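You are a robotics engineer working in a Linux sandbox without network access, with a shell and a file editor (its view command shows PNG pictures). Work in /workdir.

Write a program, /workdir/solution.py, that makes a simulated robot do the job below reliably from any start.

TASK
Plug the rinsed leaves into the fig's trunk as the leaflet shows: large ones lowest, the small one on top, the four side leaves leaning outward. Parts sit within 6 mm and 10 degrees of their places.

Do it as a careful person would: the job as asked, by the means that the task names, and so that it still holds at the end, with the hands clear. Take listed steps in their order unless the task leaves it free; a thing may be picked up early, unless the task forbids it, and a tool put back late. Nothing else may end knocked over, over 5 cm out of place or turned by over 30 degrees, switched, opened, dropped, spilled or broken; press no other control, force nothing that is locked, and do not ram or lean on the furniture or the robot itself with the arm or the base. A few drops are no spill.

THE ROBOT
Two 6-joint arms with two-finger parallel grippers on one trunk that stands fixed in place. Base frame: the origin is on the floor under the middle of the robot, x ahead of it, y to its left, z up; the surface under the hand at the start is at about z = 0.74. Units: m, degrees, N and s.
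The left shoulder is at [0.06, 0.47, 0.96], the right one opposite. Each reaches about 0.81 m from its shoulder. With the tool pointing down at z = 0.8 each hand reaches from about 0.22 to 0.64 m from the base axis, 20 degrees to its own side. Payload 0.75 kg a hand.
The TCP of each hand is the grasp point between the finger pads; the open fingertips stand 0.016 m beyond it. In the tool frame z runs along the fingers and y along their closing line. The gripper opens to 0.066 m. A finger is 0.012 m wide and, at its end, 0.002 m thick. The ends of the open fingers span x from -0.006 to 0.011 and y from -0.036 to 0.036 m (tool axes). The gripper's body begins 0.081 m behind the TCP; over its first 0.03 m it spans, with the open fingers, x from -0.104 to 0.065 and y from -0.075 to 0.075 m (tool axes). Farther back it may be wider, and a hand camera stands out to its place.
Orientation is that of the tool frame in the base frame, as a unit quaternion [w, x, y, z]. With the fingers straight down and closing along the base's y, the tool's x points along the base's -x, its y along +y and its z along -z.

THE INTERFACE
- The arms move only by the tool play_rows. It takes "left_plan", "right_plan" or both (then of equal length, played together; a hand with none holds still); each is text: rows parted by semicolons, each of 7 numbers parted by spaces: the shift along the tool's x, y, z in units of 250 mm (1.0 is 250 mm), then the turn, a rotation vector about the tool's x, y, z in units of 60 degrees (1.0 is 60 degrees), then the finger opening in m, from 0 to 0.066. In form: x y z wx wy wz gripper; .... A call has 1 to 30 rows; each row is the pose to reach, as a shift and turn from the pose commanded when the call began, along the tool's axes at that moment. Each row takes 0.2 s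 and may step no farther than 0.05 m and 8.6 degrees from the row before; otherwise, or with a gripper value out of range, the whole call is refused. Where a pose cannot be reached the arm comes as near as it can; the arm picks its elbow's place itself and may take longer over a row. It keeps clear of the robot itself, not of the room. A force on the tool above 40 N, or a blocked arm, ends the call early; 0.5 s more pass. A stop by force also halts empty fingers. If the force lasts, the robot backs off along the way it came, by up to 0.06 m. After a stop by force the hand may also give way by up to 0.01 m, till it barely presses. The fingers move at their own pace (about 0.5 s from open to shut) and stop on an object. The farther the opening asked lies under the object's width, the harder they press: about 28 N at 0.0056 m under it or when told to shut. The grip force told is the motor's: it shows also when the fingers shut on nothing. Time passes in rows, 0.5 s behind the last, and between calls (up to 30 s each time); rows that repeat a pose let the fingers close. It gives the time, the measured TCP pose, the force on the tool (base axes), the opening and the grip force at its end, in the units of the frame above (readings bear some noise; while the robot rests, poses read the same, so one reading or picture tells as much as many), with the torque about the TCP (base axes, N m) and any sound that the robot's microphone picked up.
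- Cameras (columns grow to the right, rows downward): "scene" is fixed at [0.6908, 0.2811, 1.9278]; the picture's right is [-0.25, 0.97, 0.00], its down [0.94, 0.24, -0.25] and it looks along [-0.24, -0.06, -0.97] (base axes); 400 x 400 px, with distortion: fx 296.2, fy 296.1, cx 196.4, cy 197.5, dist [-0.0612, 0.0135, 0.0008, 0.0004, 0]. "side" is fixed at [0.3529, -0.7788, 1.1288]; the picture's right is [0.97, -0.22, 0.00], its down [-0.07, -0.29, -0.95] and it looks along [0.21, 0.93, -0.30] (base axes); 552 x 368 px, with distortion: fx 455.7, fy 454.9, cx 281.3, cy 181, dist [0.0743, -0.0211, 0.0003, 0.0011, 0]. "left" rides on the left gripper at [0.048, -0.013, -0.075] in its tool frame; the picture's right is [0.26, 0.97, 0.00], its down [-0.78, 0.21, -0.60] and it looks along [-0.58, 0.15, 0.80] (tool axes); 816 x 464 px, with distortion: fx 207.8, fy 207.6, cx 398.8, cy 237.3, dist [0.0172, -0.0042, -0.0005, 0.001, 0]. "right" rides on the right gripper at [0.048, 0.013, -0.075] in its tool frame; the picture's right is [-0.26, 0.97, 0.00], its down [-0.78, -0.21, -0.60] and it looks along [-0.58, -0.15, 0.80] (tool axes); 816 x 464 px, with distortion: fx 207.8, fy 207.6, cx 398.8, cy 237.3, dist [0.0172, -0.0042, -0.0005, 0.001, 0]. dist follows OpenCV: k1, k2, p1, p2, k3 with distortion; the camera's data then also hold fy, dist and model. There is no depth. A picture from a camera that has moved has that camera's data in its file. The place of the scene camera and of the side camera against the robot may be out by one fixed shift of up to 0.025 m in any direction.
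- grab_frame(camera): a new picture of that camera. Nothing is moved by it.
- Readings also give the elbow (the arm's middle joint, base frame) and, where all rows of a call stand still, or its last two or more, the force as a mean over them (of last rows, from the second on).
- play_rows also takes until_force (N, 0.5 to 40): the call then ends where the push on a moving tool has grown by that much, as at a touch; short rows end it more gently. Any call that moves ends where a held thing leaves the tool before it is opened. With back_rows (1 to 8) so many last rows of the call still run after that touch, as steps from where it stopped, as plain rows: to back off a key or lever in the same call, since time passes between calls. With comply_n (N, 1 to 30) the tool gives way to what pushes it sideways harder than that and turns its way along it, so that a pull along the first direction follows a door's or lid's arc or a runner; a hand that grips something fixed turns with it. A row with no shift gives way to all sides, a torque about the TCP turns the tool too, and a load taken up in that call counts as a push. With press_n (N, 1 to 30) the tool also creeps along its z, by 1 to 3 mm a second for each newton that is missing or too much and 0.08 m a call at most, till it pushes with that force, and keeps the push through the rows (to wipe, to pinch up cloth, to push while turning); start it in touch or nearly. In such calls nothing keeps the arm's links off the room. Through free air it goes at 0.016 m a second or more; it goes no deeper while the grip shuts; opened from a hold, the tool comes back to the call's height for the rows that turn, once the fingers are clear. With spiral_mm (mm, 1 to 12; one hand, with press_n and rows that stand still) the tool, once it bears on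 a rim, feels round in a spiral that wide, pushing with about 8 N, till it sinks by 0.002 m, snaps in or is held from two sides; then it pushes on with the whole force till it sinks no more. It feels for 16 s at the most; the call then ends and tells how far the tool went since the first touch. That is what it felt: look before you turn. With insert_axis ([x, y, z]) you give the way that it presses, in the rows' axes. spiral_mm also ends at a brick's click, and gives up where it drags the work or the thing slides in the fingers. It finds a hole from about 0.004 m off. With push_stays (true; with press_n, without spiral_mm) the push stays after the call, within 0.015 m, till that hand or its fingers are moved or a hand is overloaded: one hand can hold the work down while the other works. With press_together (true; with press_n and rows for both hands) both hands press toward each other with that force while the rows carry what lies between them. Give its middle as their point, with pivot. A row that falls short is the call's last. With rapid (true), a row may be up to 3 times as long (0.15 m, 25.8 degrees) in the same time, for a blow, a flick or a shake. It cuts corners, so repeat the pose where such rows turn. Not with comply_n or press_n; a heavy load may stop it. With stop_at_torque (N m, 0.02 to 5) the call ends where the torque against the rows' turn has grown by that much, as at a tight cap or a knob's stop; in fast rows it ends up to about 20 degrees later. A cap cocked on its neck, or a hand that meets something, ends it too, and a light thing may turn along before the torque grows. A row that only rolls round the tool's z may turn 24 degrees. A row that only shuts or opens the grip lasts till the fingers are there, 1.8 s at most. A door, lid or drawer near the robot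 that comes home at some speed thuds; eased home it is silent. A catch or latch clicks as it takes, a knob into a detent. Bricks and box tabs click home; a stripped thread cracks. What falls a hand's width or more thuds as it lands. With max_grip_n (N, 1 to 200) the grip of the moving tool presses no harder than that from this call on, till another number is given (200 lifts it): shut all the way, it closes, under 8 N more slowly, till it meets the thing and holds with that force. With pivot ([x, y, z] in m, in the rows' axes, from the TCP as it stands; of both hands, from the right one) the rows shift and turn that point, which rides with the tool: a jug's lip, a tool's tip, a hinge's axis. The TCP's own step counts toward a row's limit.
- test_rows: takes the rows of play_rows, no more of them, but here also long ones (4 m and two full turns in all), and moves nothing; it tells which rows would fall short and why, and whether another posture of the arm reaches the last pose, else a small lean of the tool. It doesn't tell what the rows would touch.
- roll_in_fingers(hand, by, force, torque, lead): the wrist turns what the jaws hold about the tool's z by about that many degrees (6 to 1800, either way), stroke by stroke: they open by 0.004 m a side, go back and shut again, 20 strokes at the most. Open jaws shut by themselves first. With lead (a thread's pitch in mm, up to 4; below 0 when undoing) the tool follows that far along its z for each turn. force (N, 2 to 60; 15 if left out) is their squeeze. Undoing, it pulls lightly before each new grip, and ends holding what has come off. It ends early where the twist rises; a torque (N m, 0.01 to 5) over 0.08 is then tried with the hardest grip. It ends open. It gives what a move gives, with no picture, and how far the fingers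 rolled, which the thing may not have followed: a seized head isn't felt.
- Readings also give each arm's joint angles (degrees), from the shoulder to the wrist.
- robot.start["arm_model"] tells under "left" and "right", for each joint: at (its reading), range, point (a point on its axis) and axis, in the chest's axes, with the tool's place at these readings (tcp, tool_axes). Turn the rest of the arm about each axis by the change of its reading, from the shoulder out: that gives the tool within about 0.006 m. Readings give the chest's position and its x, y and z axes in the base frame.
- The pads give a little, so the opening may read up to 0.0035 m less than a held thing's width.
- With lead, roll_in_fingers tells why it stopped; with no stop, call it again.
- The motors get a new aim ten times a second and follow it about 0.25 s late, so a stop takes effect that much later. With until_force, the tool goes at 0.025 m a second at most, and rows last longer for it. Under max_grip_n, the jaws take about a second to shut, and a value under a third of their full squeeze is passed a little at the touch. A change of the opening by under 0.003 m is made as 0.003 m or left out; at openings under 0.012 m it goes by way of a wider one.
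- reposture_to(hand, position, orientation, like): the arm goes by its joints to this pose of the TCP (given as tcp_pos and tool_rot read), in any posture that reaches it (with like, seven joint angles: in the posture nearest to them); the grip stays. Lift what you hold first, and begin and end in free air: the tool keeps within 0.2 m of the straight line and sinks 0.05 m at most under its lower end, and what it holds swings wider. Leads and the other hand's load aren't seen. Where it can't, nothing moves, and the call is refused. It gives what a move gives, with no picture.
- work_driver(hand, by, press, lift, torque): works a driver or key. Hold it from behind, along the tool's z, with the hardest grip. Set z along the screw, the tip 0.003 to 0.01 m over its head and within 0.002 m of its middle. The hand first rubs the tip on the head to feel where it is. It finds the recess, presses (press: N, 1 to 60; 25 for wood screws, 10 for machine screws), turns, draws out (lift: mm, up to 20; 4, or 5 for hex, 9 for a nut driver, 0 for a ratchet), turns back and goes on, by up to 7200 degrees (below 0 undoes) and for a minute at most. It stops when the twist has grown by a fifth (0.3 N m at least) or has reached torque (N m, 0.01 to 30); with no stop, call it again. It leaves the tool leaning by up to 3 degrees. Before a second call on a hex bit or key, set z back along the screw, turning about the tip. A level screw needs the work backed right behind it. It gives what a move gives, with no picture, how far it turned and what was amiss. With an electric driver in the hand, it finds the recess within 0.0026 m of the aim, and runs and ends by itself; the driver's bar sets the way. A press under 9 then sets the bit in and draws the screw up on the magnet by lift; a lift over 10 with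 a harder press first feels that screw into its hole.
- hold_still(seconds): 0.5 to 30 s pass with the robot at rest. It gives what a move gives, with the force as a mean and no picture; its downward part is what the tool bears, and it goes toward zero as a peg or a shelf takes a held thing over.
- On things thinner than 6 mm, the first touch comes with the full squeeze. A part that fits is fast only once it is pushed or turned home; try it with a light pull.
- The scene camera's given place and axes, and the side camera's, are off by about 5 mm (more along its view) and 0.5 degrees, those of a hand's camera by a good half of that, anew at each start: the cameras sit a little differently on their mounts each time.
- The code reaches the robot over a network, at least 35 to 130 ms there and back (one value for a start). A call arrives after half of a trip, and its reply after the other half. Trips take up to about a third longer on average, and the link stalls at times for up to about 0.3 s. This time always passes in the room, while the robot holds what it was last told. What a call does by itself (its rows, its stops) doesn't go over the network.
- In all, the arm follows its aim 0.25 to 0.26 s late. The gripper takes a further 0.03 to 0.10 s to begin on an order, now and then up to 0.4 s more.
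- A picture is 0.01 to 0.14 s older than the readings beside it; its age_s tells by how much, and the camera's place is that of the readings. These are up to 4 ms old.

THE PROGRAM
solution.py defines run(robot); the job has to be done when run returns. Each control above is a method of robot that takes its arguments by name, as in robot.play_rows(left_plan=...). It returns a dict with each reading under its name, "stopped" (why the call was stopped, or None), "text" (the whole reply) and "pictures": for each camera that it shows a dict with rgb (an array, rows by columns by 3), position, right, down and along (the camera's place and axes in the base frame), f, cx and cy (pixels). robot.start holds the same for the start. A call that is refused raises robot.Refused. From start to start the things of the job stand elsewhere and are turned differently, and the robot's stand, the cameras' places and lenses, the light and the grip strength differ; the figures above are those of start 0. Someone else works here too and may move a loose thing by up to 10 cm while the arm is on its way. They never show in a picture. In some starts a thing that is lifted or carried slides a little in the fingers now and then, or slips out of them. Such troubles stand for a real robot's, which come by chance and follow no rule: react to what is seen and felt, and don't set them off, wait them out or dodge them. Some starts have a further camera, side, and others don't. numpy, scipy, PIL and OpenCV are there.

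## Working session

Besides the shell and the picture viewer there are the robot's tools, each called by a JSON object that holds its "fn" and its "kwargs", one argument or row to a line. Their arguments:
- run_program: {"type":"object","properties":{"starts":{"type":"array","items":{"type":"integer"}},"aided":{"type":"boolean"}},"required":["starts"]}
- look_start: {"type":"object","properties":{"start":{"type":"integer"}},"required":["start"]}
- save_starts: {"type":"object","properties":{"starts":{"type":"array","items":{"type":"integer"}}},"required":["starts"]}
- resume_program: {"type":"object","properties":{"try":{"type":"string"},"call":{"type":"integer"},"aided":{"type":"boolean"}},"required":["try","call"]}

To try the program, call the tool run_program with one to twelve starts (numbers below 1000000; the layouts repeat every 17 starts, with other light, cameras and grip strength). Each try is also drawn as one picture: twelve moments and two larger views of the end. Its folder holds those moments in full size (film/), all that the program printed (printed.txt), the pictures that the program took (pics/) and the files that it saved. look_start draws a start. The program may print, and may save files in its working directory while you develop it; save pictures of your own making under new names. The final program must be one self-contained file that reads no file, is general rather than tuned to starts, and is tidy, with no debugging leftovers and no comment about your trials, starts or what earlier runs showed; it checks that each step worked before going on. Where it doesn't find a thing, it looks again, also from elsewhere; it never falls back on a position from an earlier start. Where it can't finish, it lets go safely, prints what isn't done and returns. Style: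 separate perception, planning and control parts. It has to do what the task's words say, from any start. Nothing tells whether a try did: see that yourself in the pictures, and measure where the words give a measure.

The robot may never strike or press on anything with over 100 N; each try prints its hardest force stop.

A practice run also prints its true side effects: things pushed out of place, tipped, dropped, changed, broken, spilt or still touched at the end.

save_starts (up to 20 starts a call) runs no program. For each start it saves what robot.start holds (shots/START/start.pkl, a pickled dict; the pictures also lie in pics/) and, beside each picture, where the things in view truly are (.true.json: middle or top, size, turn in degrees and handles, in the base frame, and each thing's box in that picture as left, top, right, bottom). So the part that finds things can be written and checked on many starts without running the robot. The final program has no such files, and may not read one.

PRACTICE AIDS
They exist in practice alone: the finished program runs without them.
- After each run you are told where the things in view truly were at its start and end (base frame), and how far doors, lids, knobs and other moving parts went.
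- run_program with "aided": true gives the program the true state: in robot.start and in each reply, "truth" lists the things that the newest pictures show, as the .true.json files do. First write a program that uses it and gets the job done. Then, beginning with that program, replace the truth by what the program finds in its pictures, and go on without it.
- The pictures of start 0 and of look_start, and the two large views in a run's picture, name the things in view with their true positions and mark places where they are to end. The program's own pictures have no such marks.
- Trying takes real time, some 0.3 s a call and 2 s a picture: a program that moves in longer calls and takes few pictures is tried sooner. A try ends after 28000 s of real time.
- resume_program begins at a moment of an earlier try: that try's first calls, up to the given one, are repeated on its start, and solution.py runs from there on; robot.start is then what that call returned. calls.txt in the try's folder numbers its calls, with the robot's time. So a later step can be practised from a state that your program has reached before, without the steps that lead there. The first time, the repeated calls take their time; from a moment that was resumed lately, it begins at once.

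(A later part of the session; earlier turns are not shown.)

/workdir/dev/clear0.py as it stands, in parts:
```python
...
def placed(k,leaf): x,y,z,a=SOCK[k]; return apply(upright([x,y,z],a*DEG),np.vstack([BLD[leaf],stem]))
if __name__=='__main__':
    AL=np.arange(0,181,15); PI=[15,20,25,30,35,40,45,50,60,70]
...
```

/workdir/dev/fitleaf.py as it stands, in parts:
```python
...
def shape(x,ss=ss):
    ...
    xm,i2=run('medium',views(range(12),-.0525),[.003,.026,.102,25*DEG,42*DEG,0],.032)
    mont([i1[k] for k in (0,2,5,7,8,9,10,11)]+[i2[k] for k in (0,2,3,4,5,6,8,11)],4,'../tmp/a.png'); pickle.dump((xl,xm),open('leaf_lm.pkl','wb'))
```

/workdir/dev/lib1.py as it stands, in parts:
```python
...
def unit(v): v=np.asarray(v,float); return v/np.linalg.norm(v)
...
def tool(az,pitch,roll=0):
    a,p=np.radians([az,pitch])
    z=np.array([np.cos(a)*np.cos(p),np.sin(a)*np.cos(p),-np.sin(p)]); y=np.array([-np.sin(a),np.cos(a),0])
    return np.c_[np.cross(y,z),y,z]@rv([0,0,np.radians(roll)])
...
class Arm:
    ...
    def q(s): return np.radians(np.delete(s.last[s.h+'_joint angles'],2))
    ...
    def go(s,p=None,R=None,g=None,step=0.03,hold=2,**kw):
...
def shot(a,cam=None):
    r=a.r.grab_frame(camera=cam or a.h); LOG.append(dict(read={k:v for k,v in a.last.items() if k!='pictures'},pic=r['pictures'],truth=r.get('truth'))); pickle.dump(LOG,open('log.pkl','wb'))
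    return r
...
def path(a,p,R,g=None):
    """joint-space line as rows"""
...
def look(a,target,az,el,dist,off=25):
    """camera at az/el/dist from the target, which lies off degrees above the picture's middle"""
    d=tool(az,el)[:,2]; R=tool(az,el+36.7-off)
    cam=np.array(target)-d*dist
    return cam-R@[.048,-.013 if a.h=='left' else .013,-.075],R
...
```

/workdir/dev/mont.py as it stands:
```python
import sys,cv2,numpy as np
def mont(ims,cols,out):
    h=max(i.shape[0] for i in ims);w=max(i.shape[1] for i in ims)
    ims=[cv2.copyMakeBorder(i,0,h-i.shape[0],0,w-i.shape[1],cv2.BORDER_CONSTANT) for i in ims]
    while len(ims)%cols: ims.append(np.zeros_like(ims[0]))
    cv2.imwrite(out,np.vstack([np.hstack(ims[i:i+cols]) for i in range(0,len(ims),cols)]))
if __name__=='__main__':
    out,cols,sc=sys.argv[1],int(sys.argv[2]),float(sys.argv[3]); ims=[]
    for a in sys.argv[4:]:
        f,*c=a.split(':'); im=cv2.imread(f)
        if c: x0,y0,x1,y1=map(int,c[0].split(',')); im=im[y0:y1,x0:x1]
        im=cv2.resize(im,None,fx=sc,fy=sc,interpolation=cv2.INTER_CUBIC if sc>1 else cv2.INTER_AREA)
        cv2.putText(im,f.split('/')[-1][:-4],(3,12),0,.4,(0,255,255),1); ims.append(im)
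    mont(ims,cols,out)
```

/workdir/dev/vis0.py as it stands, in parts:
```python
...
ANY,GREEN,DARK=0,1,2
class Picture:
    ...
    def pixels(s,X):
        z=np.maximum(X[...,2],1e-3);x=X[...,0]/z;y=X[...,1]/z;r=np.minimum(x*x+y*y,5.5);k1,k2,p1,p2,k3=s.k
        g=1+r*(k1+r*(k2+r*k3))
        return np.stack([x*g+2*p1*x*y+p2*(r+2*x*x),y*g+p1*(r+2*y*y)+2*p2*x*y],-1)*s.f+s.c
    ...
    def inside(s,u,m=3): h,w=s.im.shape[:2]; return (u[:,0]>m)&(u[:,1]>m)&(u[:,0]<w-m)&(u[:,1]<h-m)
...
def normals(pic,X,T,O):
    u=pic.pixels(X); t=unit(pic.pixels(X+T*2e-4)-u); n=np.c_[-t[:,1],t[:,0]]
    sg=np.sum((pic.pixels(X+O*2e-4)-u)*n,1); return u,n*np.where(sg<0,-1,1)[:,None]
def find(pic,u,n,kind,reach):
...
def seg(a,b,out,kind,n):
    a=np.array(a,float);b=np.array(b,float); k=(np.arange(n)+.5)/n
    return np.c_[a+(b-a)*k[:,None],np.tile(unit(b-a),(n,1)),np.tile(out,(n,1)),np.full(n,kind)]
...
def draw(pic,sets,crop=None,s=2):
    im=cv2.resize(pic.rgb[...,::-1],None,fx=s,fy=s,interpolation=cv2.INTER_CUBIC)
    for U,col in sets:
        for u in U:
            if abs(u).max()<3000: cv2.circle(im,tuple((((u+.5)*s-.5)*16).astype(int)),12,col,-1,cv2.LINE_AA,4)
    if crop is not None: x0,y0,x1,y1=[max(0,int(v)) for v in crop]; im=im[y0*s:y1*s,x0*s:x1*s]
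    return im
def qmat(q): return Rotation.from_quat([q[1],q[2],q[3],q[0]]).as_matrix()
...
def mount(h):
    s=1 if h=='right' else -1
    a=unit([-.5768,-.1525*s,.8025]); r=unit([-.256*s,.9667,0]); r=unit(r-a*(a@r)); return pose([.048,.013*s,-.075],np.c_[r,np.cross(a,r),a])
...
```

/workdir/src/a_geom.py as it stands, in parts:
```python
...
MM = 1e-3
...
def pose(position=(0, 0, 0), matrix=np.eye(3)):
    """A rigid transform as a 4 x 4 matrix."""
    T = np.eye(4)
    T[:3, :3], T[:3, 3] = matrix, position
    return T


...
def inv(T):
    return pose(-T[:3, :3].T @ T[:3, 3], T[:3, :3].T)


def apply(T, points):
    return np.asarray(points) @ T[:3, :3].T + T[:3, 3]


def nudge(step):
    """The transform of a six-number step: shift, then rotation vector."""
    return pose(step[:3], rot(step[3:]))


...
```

```bash
cd /workdir; cat dev/fitfing.py | head -60; python3 - <<'EOF'
import pickle,cv2,sys
sys.path.insert(0,'dev')
from mont import mont
L=pickle.load(open('runs/007_start2/log.pkl','rb'))
ims=[]
for i,e in enumerate(L):
    if i>=21 or i==12:
        h=list(e['pic'])[0]; print(i,h,e['read']['right_width'],e['read']['left_width'],e['read']['right_tcp_pos'],e['read']['left_tcp_pos'])
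        im=e['pic'][h]['rgb'][...,::-1]; im=(255*(im/255.)**.55).astype('uint8'); ims.append(cv2.resize(im,None,fx=.62,fy=.62,interpolation=cv2.INTER_AREA))
mont(ims,3,'tmp/a.png')
EOF
```

```text
from vis0 import *
from scipy.optimize import least_squares
R='../runs/'
data=[(R+'007_start2/pics/003_right.png',.066),(R+'005_start2/pics/011_right.png',.0299),(R+'007_start2/pics/056_right.png',.0072),(R+'004_start2/pics/024_right.png',0.)]
pics=[loadpic(f) for f,w in data]
o=[(0,0),(768,0),(0,464),(768,464)]
def un(i,p): return (np.array(p)-o[i]+.5)/1.6-.5+[200,140]
# vertex: [(image, side, pixel)]
V=dict(A=[(0,1,(423,53)),(0,-1,(212,108)),(1,1,(1129,68)),(1,-1,(1032,94)),(2,1,(323,542)),(2,-1,(300,549))],
B=[(0,1,(424,82)),(0,-1,(221,132)),(1,1,(1132,95)),(1,-1,(1042,122)),(2,-1,(307,577))],
hole_top=[(0,1,(605,368)),(0,-1,(139,413)),(1,1,(1248,375)),(1,-1,(991,402)),(2,-1,(283,857)),(3,-1,(1077,858))],
C=[(0,1,(594,385)),(0,-1,(165,412)),(1,1,(1244,385)),(1,-1,(1010,408)),(2,-1,(299,865)),(3,-1,(1090,866))],
kink=[(0,1,(560,103)),(0,-1,(62,215)),(1,1,(1192,134)),(1,-1,(918,195)),(2,-1,(222,643))],
seam_in=[(1,1,(1279,258)),(2,1,(386,740)),(2,-1,(165,777)),(3,1,(1104,747)),(3,-1,(972,775))],
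seam_out=[(2,1,(605,709)),(3,1,(1312,716)),(2,-1,(14,798)),(3,-1,(818,793))],
base_out=[(2,1,(750,880)),(3,1,(1425,886))],base_in=[(1,1,(1374,428)),(2,1,(418,905)),(3,1,(1113,908))])
names=list(V)
def res(x):
    T=inv(pose([0,x[0],0])@mount('right')@pose(matrix=rot(x[1:4]))); r=list(x[1:4]/.005*.3)
    for k,nm in enumerate(names):
        p=x[4+3*k:7+3*k]
        for i,s,u in V[nm]: r+=list(pics[i].pixels(apply(T,[p[0],s*(p[1]+data[i][1]/2),p[2]]))-un(i,u))
    return np.array(r)
r=least_squares(res,[0,0,0,0]+[0,0,-.01]*len(names)); print(r.x[:4]*1e3,np.std(r.fun)); 
for k,nm in enumerate(names): print(nm,r.x[4+3*k:7+3*k]*1e3)
print(r.fun.round(1))
print('separate')
keys=[(nm,s) for nm in names for s in (1,-1) if sum(1 for v in V[nm] if v[1]==s)>=2]
def res(x):
    T=inv(mount('right')@pose(matrix=rot(x[1:4]))); r=list(x[1:4]/.005*.3); d=np.r_[0,0,x[4:8]]; d=np.r_[0,x[4],x[5],0]
    for k,(nm,s) in enumerate(keys):
        p=x[6+3*k:9+3*k]
        for i,s2,u in V[nm]:
            if s2==s: r+=list(pics[i].pixels(apply(T,[p[0],s*(p[1]+data[i][1]/2+d[i]),p[2]]))-un(i,u))
    return np.array(r)
r=least_squares(res,[0]*6+[0,0,-.01]*len(keys)); print(r.x[:6]*1e3,np.std(r.fun)); 
for k,nm in enumerate(keys): print(nm,r.x[6+3*k:9+3*k]*1e3)
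print(r.fun.round(1))
12 right 0.0659 0.0659 [0.2985, -0.253, 0.9889] [0.3472, 0.35, 0.9955]
21 left 0.0659 0.0659 [0.299, -0.2516, 0.9926] [0.2985, 0.3006, 1.0408]
22 right 0.0072 0.0659 [0.4595, -0.0543, 1.0198] [0.2989, 0.3007, 1.0417]
23 left 0.0072 0.0659 [0.4594, -0.0534, 1.0207] [0.3461, 0.0627, 1.0512]
24 left 0.0072 0.0659 [0.4594, -0.0529, 1.0208] [0.3599, 0.0392, 1.1249]
25 right 0.0072 0.0659 [0.4592, -0.0516, 1.0214] [0.3599, 0.039, 1.1252]
26 left 0.0072 0.0659 [0.4592, -0.0516, 1.0212] [0.3464, 0.0567, 1.0462]
27 right 0.0072 0.0659 [0.459, -0.0509, 1.0215] [0.3462, 0.0571, 1.0462]
28 left 0.0072 0.0659 [0.4592, -0.0516, 1.0212] [0.3464, 0.0567, 1.0462]
```

View /workdir/tmp/a.png

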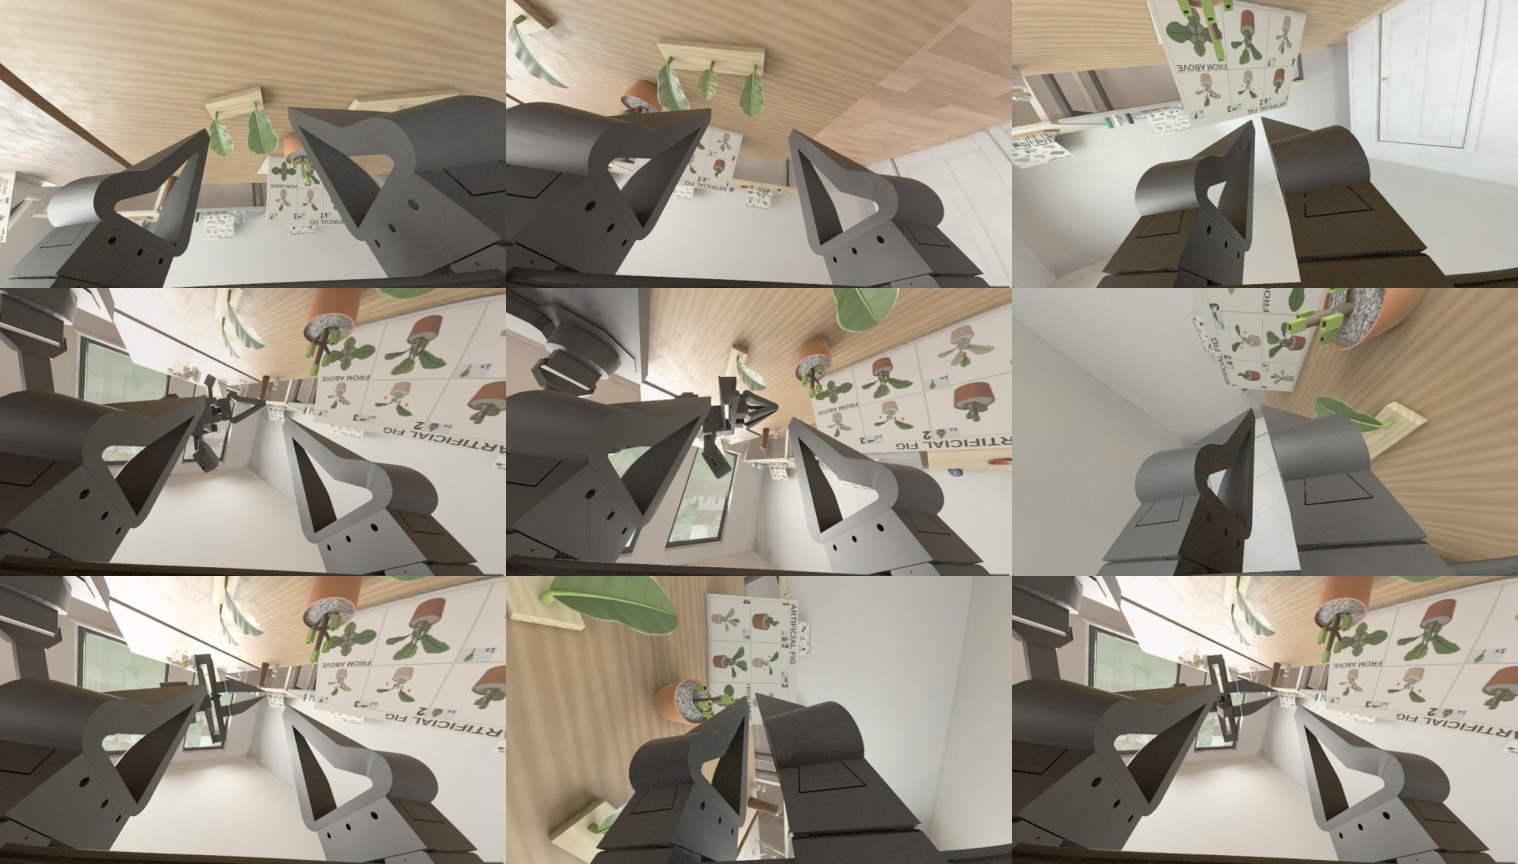

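```bash
cd /workdir; cat dev/lib1.py > solution.py; cat >> solution.py <<'EOF'
def run(robot):
    R=Arm(robot,'right');L=Arm(robot,'left')
    c=np.array([.48,.03,1.08])
    R.go([.35,-.2,1.1],tool(20,65)); path(R,[.42,-.15,1.08],tool(20,-5))
    L.go([.35,.35,1.1],tool(-20,65)); path(L,[.40,.22,1.08],tool(-20,-5))
    for g in (.066,.05,.04,.03,.02,.014,.008,.003,0):
        R.go(g=g,hold=4); shot(R)
        if g in (.066,.03,.014,.008,0): L.go(g=g,hold=4); shot(L)
    L.go(g=.066,hold=4)
    T=tool(35,0); path(R,c,T,g=.016)
    tgt=c-T[:,2]*.03
    p,Q=look(L,tgt,-55,0,.19,off=28); path(L,p,Q)
    p,Q=look(L,tgt,-55,0,.145,off=28); L.go(p,Q); shot(L)
    for roll in (-30,-60,-90,-60,0,30,60,90):
        if roll in (30,60,90) and roll==30:
            p,Q=look(L,tgt+T[:,2]*.02,-55,0,.165,off=28); L.go(p,Q)
        R.go(c,tool(35,0,roll)); shot(L)
EOF
```

```text
(no output)
```

{"fn": "run_program", "kwargs": {
  "starts": [2],
  "aided": true
}}

```text
start 2: the program ran to its end; ended at 80 s after 56 calls; force stops 0; side effects: none; picture: runs/011_start2/film.png
truly, at the start (base frame, m): potted fig trunk middle [0.595, -0.037, 0.829], turned -77.0 degrees; medium fig leaf middle [0.443, 0.304, 0.8], turned 9.0 degrees; small fig leaf middle [0.437, 0.197, 0.801], turned 9.0 degrees; large fig leaf middle [0.498, 0.1, 0.795], turned 9.0 degrees; large fig leaf middle [0.482, -0.195, 0.795], turned 19.0 degrees; medium fig leaf middle [0.496, -0.301, 0.8], turned 19.0 degrees; drying block middle [0.423, 0.195, 0.751], turned -81.0 degrees; drying block middle [0.444, -0.264, 0.751], turned -71.0 degrees
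truly, at the end (base frame, m): potted fig trunk middle [0.595, -0.037, 0.829], turned -77.0 degrees; medium fig leaf middle [0.443, 0.304, 0.8], turned 9.0 degrees; small fig leaf middle [0.437, 0.197, 0.801], turned 9.0 degrees; large fig leaf middle [0.498, 0.1, 0.795], turned 9.0 degrees; large fig leaf middle [0.482, -0.195, 0.795], turned 19.0 degrees; medium fig leaf middle [0.496, -0.301, 0.8], turned 19.0 degrees; drying block middle [0.423, 0.195, 0.751], turned -81.0 degrees; leaflet middle [0.831, 0.084, 0.873], turned -97.0 degrees; drying block middle [0.444, -0.264, 0.751], turned -71.0 degrees
  1.081 ] err mm [-1.3 -1.5  1. ] deg [0.2 0.  0.1] None [55.5, 2.8, 0.0, 127.3, 44.4, -55.6, -32.4] [-0.2, 0.3, 1.6] 0.004 0.1
right t 46.4 [ 0.4187 -0.1515  1.0809] err mm [-1.3 -1.5  0.9] deg [0.2 0.  0.1] None [55.5, 2.8, 0.0, 127.3, 44.4, -55.6, -32.4] [0.1, 0.2, 1.8] 0.0 25.6
left t 48.0 [0.3995 0.2219 1.0797] err mm [-0.5  1.9 -0.3] deg [-0.2  0.3 -0.1] None [49.7, -8.5, 0.0, 141.0, 37.3, -54.4, -26.4] [0.7, -1.1, -2.5] 0.0 25.8
left t 50.0 [0.3996 0.2224 1.0791] err mm [-0.4  2.4 -0.9] deg [-0.   0.4  0.3] None [49.8, -8.5, 0.0, 141.0, 37.8, -54.3, -26.8] [1.9, -0.4, -1.7] 0.0659 0.2
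right t 53.6 [0.4794 0.028  1.0779] err mm [-0.6 -2.  -2.1] deg [-0.1  0.2  0.1] None [56.3, 26.6, 0.0, 87.7, 43.9, -31.6, -39.3] [-3.9, -5.3, -0.3] 0.0158 0.0
left t 59.6 [0.4001 0.1097 1.1153] err mm [-3.7  0.5 -0.8] deg [ 0.1  0.3 -0.2] None [41.1, -6.3, 0.0, 119.6, -45.7, -19.6, 41.9] [-2.8, 2.9, -1.5] 0.0659 0.1
left t 61.0 [0.4279 0.0745 1.1154] err mm [-1.7  2.2 -0.7] deg [0.2 0.1 0. ] None [42.6, 1.5, 0.0, 110.4, -44.4, -17.6, 41.0] [-3.1, 5.0, -0.3] 0.0659 0.0
right t 63.2 [0.4795 0.0293 1.0769] err mm [-0.5 -0.7 -3.1] deg [-0.5  0.5  0. ] None [56.3, 26.7, 0.0, 87.3, 44.6, -31.1, -70.2] [-1.9, -4.1, -0.6] 0.0158 0.1
right t 65.2 [0.4797 0.0303 1.0801] err mm [-0.3  0.3  0.1] deg [-0.1  0.1  0.3] None [56.3, 26.7, 0.0, 87.0, 44.1, -31.2, -99.7] [-2.2, -2.5, 1.2] 0.0158 0.0
right t 67.5 [0.4802 0.0299 1.08  ] err mm [ 0.2 -0.1  0. ] deg [-0.2  0.1  0.1] None [56.3, 26.7, 0.0, 87.0, 44.4, -31.3, -130.1] [-2.1, -2.6, 1.1] 0.0158 0.1
right t 69.5 [0.4803 0.0294 1.0809] err mm [ 0.3 -0.6  0.9] deg [-0.1 -0.2 -0.1] None [56.4, 26.7, 0.0, 87.0, 44.4, -31.6, -100.1] [0.8, -0.6, 2.2] 0.0158 0.1
right t 72.6 [0.4797 0.0302 1.0803] err mm [-0.3  0.2  0.3] deg [-0.4 -0.2 -0. ] None [56.4, 26.8, 0.0, 87.0, 44.3, -31.4, -40.1] [-2.2, -2.7, 0.2] 0.0158 0.1
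left t 73.9 [0.4369 0.0975 1.1108] err mm [ 2.4 -2.7 -5.3] deg [0.5 0.6 0.4] None [38.8, 0.3, 0.0, 112.5, -51.4, -20.2, 47.1] [5.0, -4.8, -0.8] 0.0659 0.1
right t 75.8 [0.4801 0.0298 1.0798] err mm [ 0.1 -0.2 -0.2] deg [-0.   0.3 -0.2] None [56.4, 26.8, 0.0, 86.9, 44.7, -31.4, -10.0] [-0.2, 0.3, 1.3] 0.0158 0.0
right t 77.9 [0.4799 0.0301 1.0799] err mm [-0.1  0.1 -0.1] deg [ 0.1  0.2 -0.1] None [56.4, 26.8, 0.0, 86.9, 44.4, -31.4, 20.3] [-2.3, -2.6, 0.8] 0.0158 0.1
right t 80.1 [0.4799 0.0302 1.0794] err mm [-0.1  0.2 -0.6] deg [-0.1  0.1 -0.1] None [56.4, 26.8, 0.0, 86.9, 44.6, -31.4, 49.8] [-1.5, -2.8, -0.5] 0.0158 0.1
```

```bash
cd /workdir; python3 - <<'EOF'
import pickle,cv2,sys
sys.path.insert(0,'dev')
from mont import mont
L=pickle.load(open('runs/011_start2/log.pkl','rb'))
ims=[]
for i,e in enumerate(L):
    h=list(e['pic'])[0]; print(i,h,e['read'][h+'_width'])
    if i>=14:
        im=e['pic'][h]['rgb'][0:260,200:560,::-1]; im=(255*(im/255.)**.6).astype('uint8'); ims.append(cv2.resize(im,None,fx=1.5,fy=1.5,interpolation=cv2.INTER_CUBIC))
mont(ims,3,'tmp/a.png')
EOF
```

```text
0 right 0.0659
1 left 0.0659
2 right 0.05
3 right 0.04
4 right 0.0299
5 left 0.0299
6 right 0.0202
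7 right 0.014
8 left 0.014
9 right 0.0079
10 left 0.0079
11 right 0.004
12 right 0.0
13 left 0.0
14 left 0.0659
15 left 0.0659
16 left 0.0659
17 left 0.0659
18 left 0.0659
19 left 0.0659
20 left 0.0659
21 left 0.0659
22 left 0.0659
```

View /workdir/tmp/a.png

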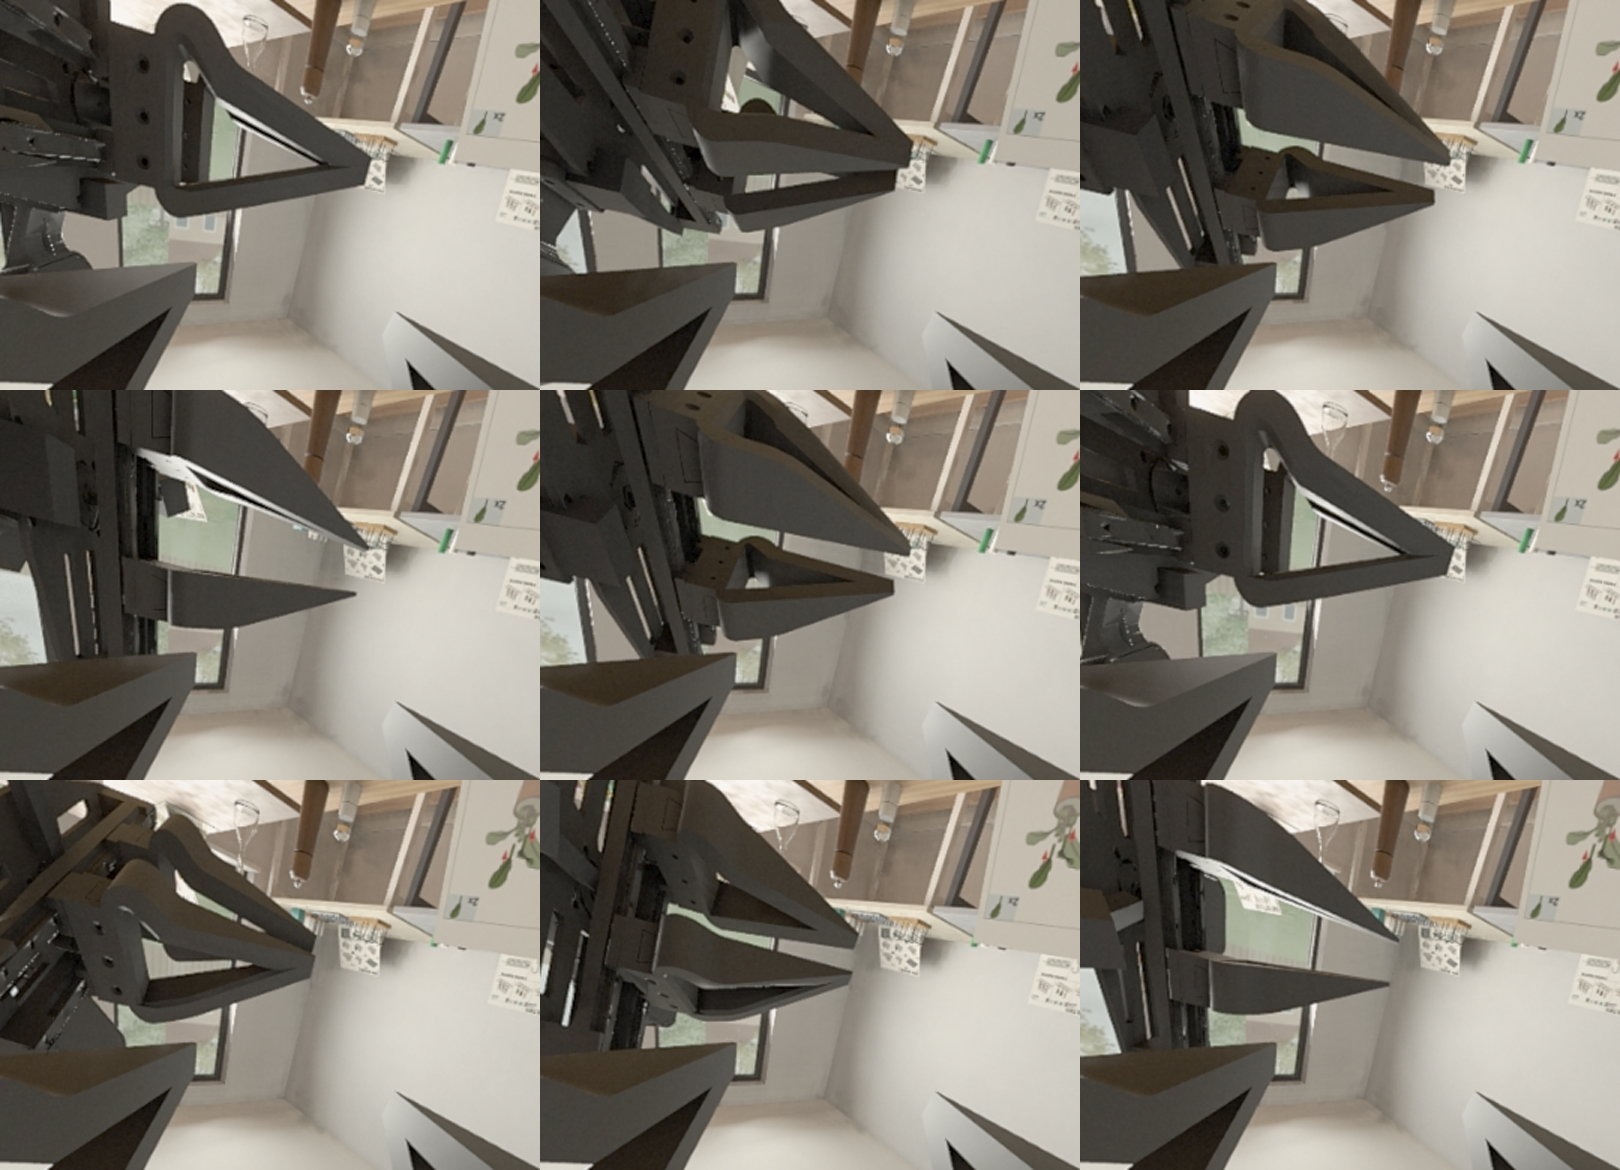

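```bash
cd /workdir/dev; cat > fitfing2.py <<'EOF'
from vis0 import *
L=pickle.load(open('../runs/011_start2/log.pkl','rb'))
Z=np.array([15.5,8,0,-10,-20,-30,-37,-40,-44,-48,-52,-55.5])*MM; K=len(Z)
XH=np.interp(-Z,np.array([-15.5,37,40,44,48,52,55.5])*MM,np.array([9,20.5,24,28.5,29.5,28,23])*MM)
XL=np.interp(-Z,np.array([-15.5,48,52,55.5])*MM,np.array([0.5,-23,-23,-20])*MM)
YI=np.interp(-Z,np.array([-15.5,56])*MM,np.array([0,7])*MM)
YO=np.interp(-Z,np.array([-15.5,20,37,56])*MM,np.array([1.5,15,22,25])*MM)
P0=np.r_[XH,XL,YI,YO,-.0015]; NP=len(P0)
def verts(p,w,s):
    xh,xl,yi,yo=p[:4*K].reshape(4,K); zl=Z.copy(); zl[0]+=p[-1]
    return np.array([np.c_[x,s*(y+w/2),z] for x,y,z in((xh,yi,Z),(xh,yo,Z),(xl,yo,zl),(xl,yi,zl))])
def edges(p,w):
    E=[]
    for s in(1,-1):
        V=verts(p,w,s); c=V.mean(0)
        for a in range(4):
            for k in range(K-1): E.append(seg(V[a,k],V[a,k+1],unit(V[a,k]+V[a,k+1]-c[k]-c[k+1]),DARK,5 if k<6 else 3))
        for a in(1,3): E.append(seg(V[a,0],V[(a+1)%4,0],[0,0,1],DARK,5))
    return np.vstack(E)
def mask(pic,T,p,w,m=None,s2=3):
    if m is None: m=np.zeros((464*s2,816*s2),np.uint8)
    for s in(1,-1):
        V=verts(p,w,s)
        for k in range(K-1):
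            U=pic.pixels(apply(T,V[:,k:k+2].reshape(-1,3))); cv2.fillConvexPoly(m,cv2.convexHull((((U+.5)*s2-.5)*8).astype(np.int32)),1,8,3)
    return m
def silhouette(pic,T,p,w,extra=None):
    E=edges(p,w); m=mask(pic,T,p,w,None if extra is None else extra.copy()); X=apply(T,E[:,:3]); u,n=normals(pic,X,E[:,3:6]@T[:3,:3].T,E[:,6:9]@T[:3,:3].T)
    def at(q): q=np.round((q+.5)*3-.5).astype(int); return m[np.clip(q[:,1],0,m.shape[0]-1),np.clip(q[:,0],0,m.shape[1]-1)]>0
    a,b=at(u+n*1.2)|at(u+n*3),at(u-n*1.2)|at(u-n*3); sg=np.where(a,-1,1); return (a!=b)&pic.inside(u),n*sg[:,None],u
views=[]
for i,e in enumerate(L):
    h=list(e['pic'])[0]; pic=Picture(e['pic'][h]); r=e['read']
    if i<11: views.append((pic,inv(mount(h)),r[h+'_width'],0 if h=='right' else 1,None))
    elif i>=14: views.append((pic,inv(pic.pose)@pose(r['right_tcp_pos'],qmat(r['right_tool_rot'])),r['right_width'],i-12,'x'))
x=np.r_[P0,np.zeros(6*12)]
def Tof(x,v):
    k=NP+6*v[3]; T=v[1]@nudge(x[k:k+6])
    return T@nudge(np.zeros(6)) if v[4] is None else nudge(x[-6:])@T
def prior(x,tight):
    d=(x[:4*K]-P0[:4*K]).reshape(4,K); q=x[NP:].reshape(-1,6)
    return np.r_[np.diff(d,2).ravel()/tight,d.ravel()/.004,(x[NP-1]-P0[-1])/.001,(q[:2]/np.array([.002]*3+[.01]*3)).ravel(),(q[2:-1]/np.array([.002]*3+[.01]*3)).ravel(),q[-1]/np.array([.01]*3+[.05]*3)]
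if __name__=='__main__':
  for reach,tight in [(14,1e-4),(14,1e-4),(10,1e-4),(10,2e-4),(8,3e-4),(6,5e-4),(5,1e-3),(4,1e-3),(3,1e-3),(3,1e-3),(2,1e-3),(2,1e-3)]:
    H=np.zeros((len(x),len(x)));g=np.zeros(len(x));sup=[];ims=[]
    for v in views:
        pic,w=v[0],v[2]; T=Tof(x,v); ok,n,u=silhouette(pic,T,x[:NP],w,None if v[4] is None else mask(pic,Tof(x,views[1]),x[:NP],.066)); u,n=u[ok],n[ok]
        off,wt=find(pic,u,n,np.full(len(u),DARK),reach); idx=list(range(NP))+list(range(NP+6*v[3],NP+6*v[3]+6))+(list(range(len(x)-6,len(x))) if v[4] else [])
        J=np.zeros((len(u),len(idx))); E0=edges(x[:NP],w)[ok,:3]
        for c,i in enumerate(idx):
            y=x.copy();y[i]+=1e-5; J[:,c]=np.sum((pic.pixels(apply(Tof(y,v),edges(y[:NP],w)[ok,:3] if i<NP else E0))-u)*n,1)/1e-5
        sup.append(np.mean((wt>.4)&(abs(off)<1))); wt=wt/(1+(off/(.25*reach))**2)**1.5/(.25*reach)**2*.3
        H[np.ix_(idx,idx)]+=J.T@(J*wt[:,None]); g[idx]+=J.T@(wt*off)
        ims.append((pic,u))
    r=prior(x,tight); Jp=np.array([(prior(x+1e-6*e,tight)-r)/1e-6 for e in np.eye(len(x))]).T
    x=x+np.linalg.solve(H+Jp.T@Jp,g-Jp.T@r); print(reach,np.round(sup,2))
  print(Z*1e3); print(x[:4*K].reshape(4,K)*1e3,x[NP-1]*1e3); print(x[NP:].reshape(-1,6)*[1e3,1e3,1e3,57.3,57.3,57.3]); pickle.dump(x,open('fing2.pkl','wb'))
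  def br(p): p.rgb=(255*(p.rgb/255.)**.6).astype('uint8'); return p
  mont([draw(br(ims[i][0]),[(ims[i][1],(255,0,255))],(230,0,500,190),2) for i in(11,14,19)]+[draw(br(ims[i][0]),[(ims[i][1],(255,0,255))],(270,160,540,420),2) for i in(4,7,10)],3,'../tmp/a.png')
EOF
time python3 fitfing2.py
```

```text
14 [0.16 0.37 0.21 0.15 0.11 0.09 0.13 0.17 0.02 0.41 0.01 0.05 0.02 0.04 0.08 0.06 0.02 0.05 0.12 0.02]
14 [0.4  0.42 0.4  0.46 0.53 0.15 0.49 0.76 0.08 0.75 0.05 0.03 0.03 0.11 0.18 0.08 0.03 0.1  0.2  0.02]
10 [0.57 0.47 0.59 0.66 0.69 0.36 0.67 0.87 0.24 0.82 0.09 0.05 0.05 0.21 0.22 0.08 0.02 0.17 0.19 0.07]
10 [0.72 0.76 0.73 0.82 0.72 0.8  0.72 0.91 0.75 0.88 0.79 0.05 0.1  0.21 0.31 0.13 0.25 0.13 0.22 0.17]
8 [0.89 0.89 0.93 0.94 0.81 0.93 0.76 0.88 0.9  0.93 0.86 0.17 0.08 0.18 0.37 0.13 0.26 0.16 0.24 0.33]
6 [0.9  0.91 0.93 0.96 0.96 0.95 0.78 0.88 0.98 0.96 0.94 0.27 0.09 0.21 0.39 0.15 0.25 0.19 0.24 0.32]
5 [0.91 0.91 0.93 0.97 0.97 0.97 0.83 0.88 0.98 0.98 0.96 0.26 0.1  0.24 0.38 0.17 0.26 0.2  0.28 0.35]
4 [0.94 0.91 0.97 0.97 0.97 0.97 0.91 0.89 0.98 0.98 0.99 0.28 0.1  0.28 0.37 0.22 0.27 0.19 0.3  0.36]
3 [0.95 0.91 0.98 0.98 0.98 0.97 0.95 0.93 0.99 0.98 0.99 0.29 0.12 0.3  0.37 0.21 0.27 0.19 0.31 0.39]
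3 [0.96 0.93 0.97 0.98 0.98 0.98 0.97 0.9  0.99 0.98 1.   0.27 0.11 0.3  0.38 0.22 0.27 0.19 0.3  0.38]
2 [0.96 0.93 0.98 0.99 0.98 0.97 0.97 0.92 0.99 0.99 1.   0.28 0.12 0.33 0.38 0.23 0.25 0.19 0.31 0.37]
2 [0.96 0.93 0.97 0.99 0.98 0.97 0.97 0.93 0.99 0.99 1.   0.27 0.13 0.34 0.39 0.25 0.27 0.18 0.3  0.39]
[ 15.5   8.    0.  -10.  -20.  -30.  -37.  -40.  -44.  -48.  -52.  -55.5]
[[  9.83  11.25  12.82  14.86  16.93  18.99  20.5   23.85  28.04  28.68  27.62  24.38]
 [ -0.24  -3.49  -6.43 -10.04 -13.64 -17.48 -20.14 -21.3  -22.63 -24.09 -24.91 -23.22]
 [ -0.2    0.79   1.62   2.65   3.66   4.76   5.53   5.84   6.25   6.63   7.     7.41]
 [  2.47   6.03   9.69  14.11  18.49  22.78  25.31  25.31  25.65  26.35  26.83  27.31]] 1.0208912274820108
[[-0.94 -0.    1.21 -0.07  0.09 -0.09]
 [-2.65 -1.45  2.05  0.45  0.28  0.01]
 [ 0.51 -0.37  1.82  0.09 -0.04 -0.05]
 [ 0.57 -0.21 -0.47 -0.04  0.01 -0.03]
 [-1.63  0.29  0.23  0.13 -0.08 -0.02]
 [-0.24  0.43 -0.21  0.06  0.22  0.08]
 [-1.84  0.37  0.16  0.11  0.04  0.04]
 [-0.26  0.4   0.25  0.11 -0.3  -0.09]
 [ 0.95  0.21 -0.12 -0.05  0.08  0.02]
 [-0.18 -0.69 -0.51 -0.07  0.3   0.09]
 [ 2.14 -0.71 -0.74 -0.05  0.01 -0.06]
 [ 9.59 -3.19  9.34  2.53 -2.6  -5.23]]
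real	0m38.581s
user	0m39.566s
sys	0m0.199s
```

View /workdir/tmp/a.png

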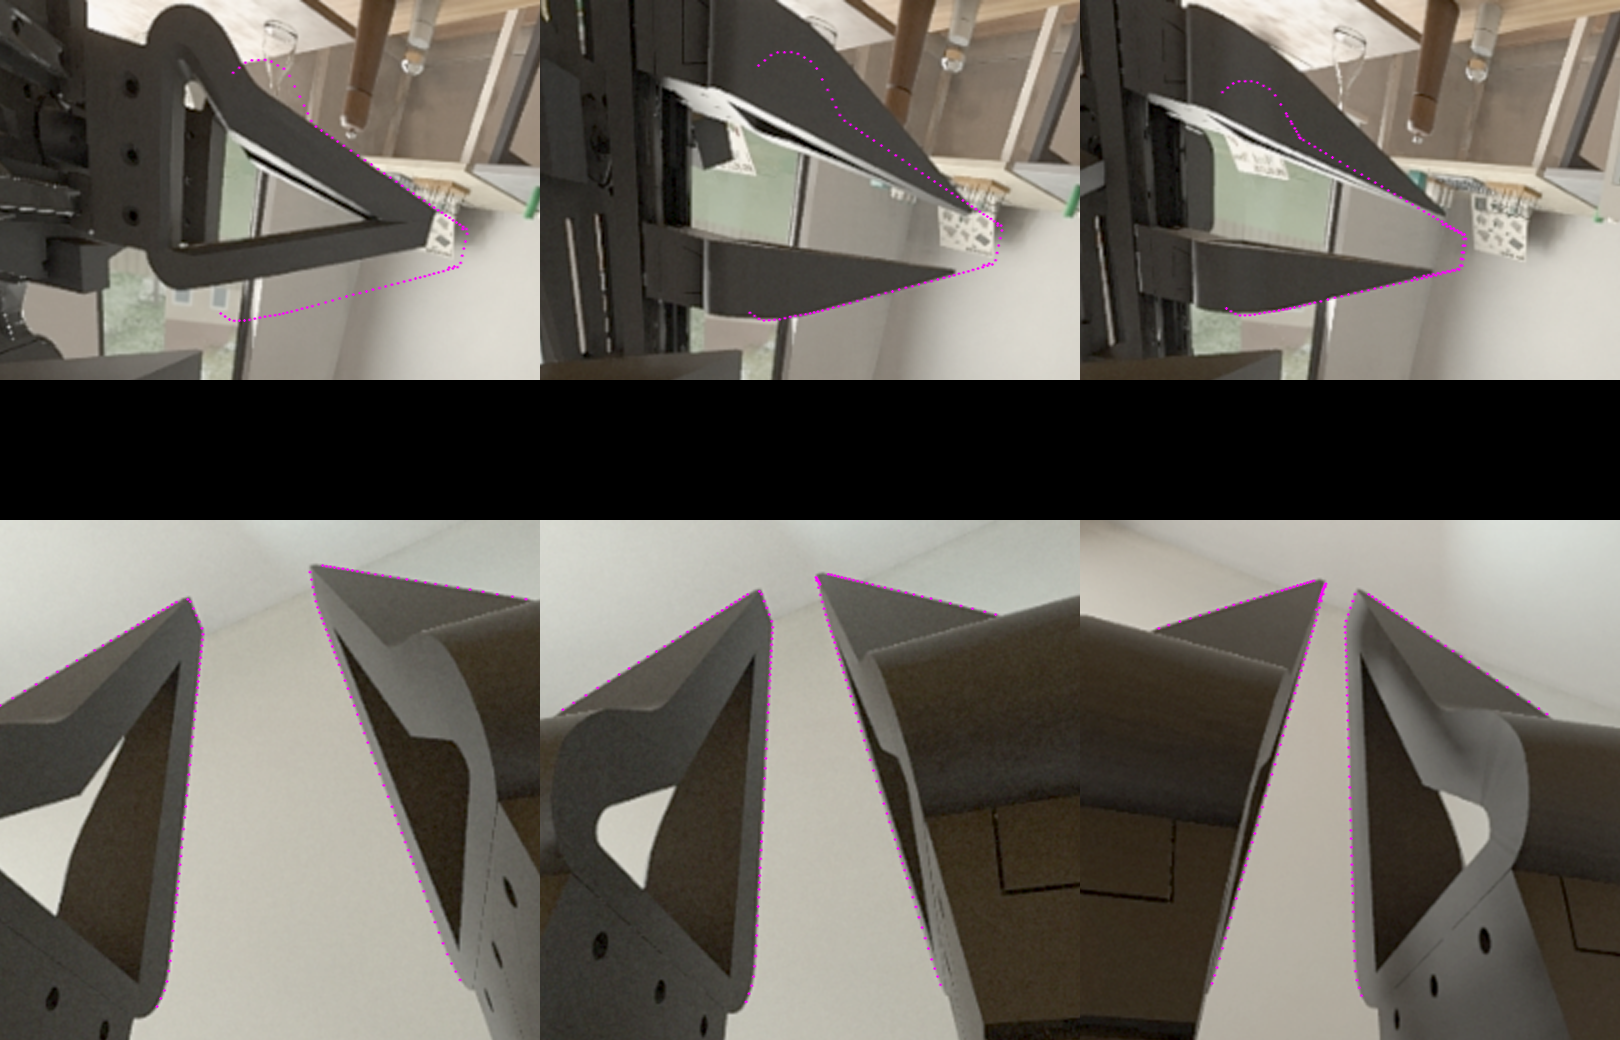

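```bash
cd /workdir/dev; python3 - <<'EOF'
s=open('fitfing2.py').read()
s=s.replace("qmat(r['right_tool_rot']))","qmat(L[14]['read']['right_tool_rot'])@rot([0,0,DEG*(0,-30,-60,-90,-60,0,30,60,90)[i-14]]))")
s=s.replace("(14,1e-4),(14,1e-4),(10,1e-4)","(22,2e-5),(22,2e-5),(18,5e-5),(14,1e-4),(14,1e-4),(10,1e-4)")
s=s.replace("for i in(4,7,10)]","for i in(12,16,17)]").replace("(270,160,540,420)","(230,0,500,190)")
open('fitfing2.py','w').write(s)
EOF
time python3 fitfing2.py | tail -20
```

```text
3 [0.97 0.93 0.97 0.97 0.98 0.97 0.97 0.92 0.98 0.99 0.99 0.91 0.9  0.94 0.81 0.95 0.88 0.83 0.92 0.7 ]
2 [0.97 0.94 0.97 0.98 0.99 0.97 0.99 0.92 0.99 0.98 1.   0.94 0.94 0.95 0.81 0.95 0.93 0.84 0.91 0.69]
2 [0.97 0.93 0.98 0.99 0.99 0.97 0.99 0.92 0.99 0.99 1.   0.95 0.92 0.96 0.8  0.95 0.94 0.87 0.91 0.7 ]
[ 15.5   8.    0.  -10.  -20.  -30.  -37.  -40.  -44.  -48.  -52.  -55.5]
[[  9.24  10.66  12.26  14.23  16.22  18.18  19.6   22.58  26.93  28.01  27.37  24.55]
 [ -0.58  -3.7   -6.74 -10.43 -14.12 -17.89 -20.43 -21.53 -23.   -24.57 -25.68 -24.37]
 [ -0.15   0.7    1.56   2.61   3.63   4.7    5.43   5.7    6.15   6.58   6.94   7.26]
 [  1.82   5.26   8.89  13.39  17.89  22.42  24.91  25.3   25.71  26.2   26.73  27.28]] 0.5344862134177095
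[[ -0.37  -0.02   2.    -0.1   -0.06  -0.16]
 [ -2.06  -1.45   2.85   0.45   0.15   0.04]
 [ -0.42   0.34  -0.2    0.19   0.29  -0.07]
 [  0.9    0.48  -0.16  -0.17   0.25  -0.1 ]
 [ -1.79  -0.78   0.37   0.04  -0.07  -0.25]
 [  0.04  -1.09   0.42   0.03  -0.2   -0.5 ]
 [ -1.53  -1.62   0.33   0.26  -0.16  -0.39]
 [ -1.76   0.72   0.75   0.25   0.09  -0.13]
 [  1.1   -1.63  -0.37   0.13  -0.05  -0.01]
 [ -0.06  -2.28  -0.8   -0.18   0.1    1.26]
 [ -0.92  -2.55  -0.81   0.06   0.16   0.01]
 [ -9.85 -11.7    3.14   1.2    0.34  -1.7 ]]
real	0m49.221s
user	0m50.351s
sys	0m0.181s
```

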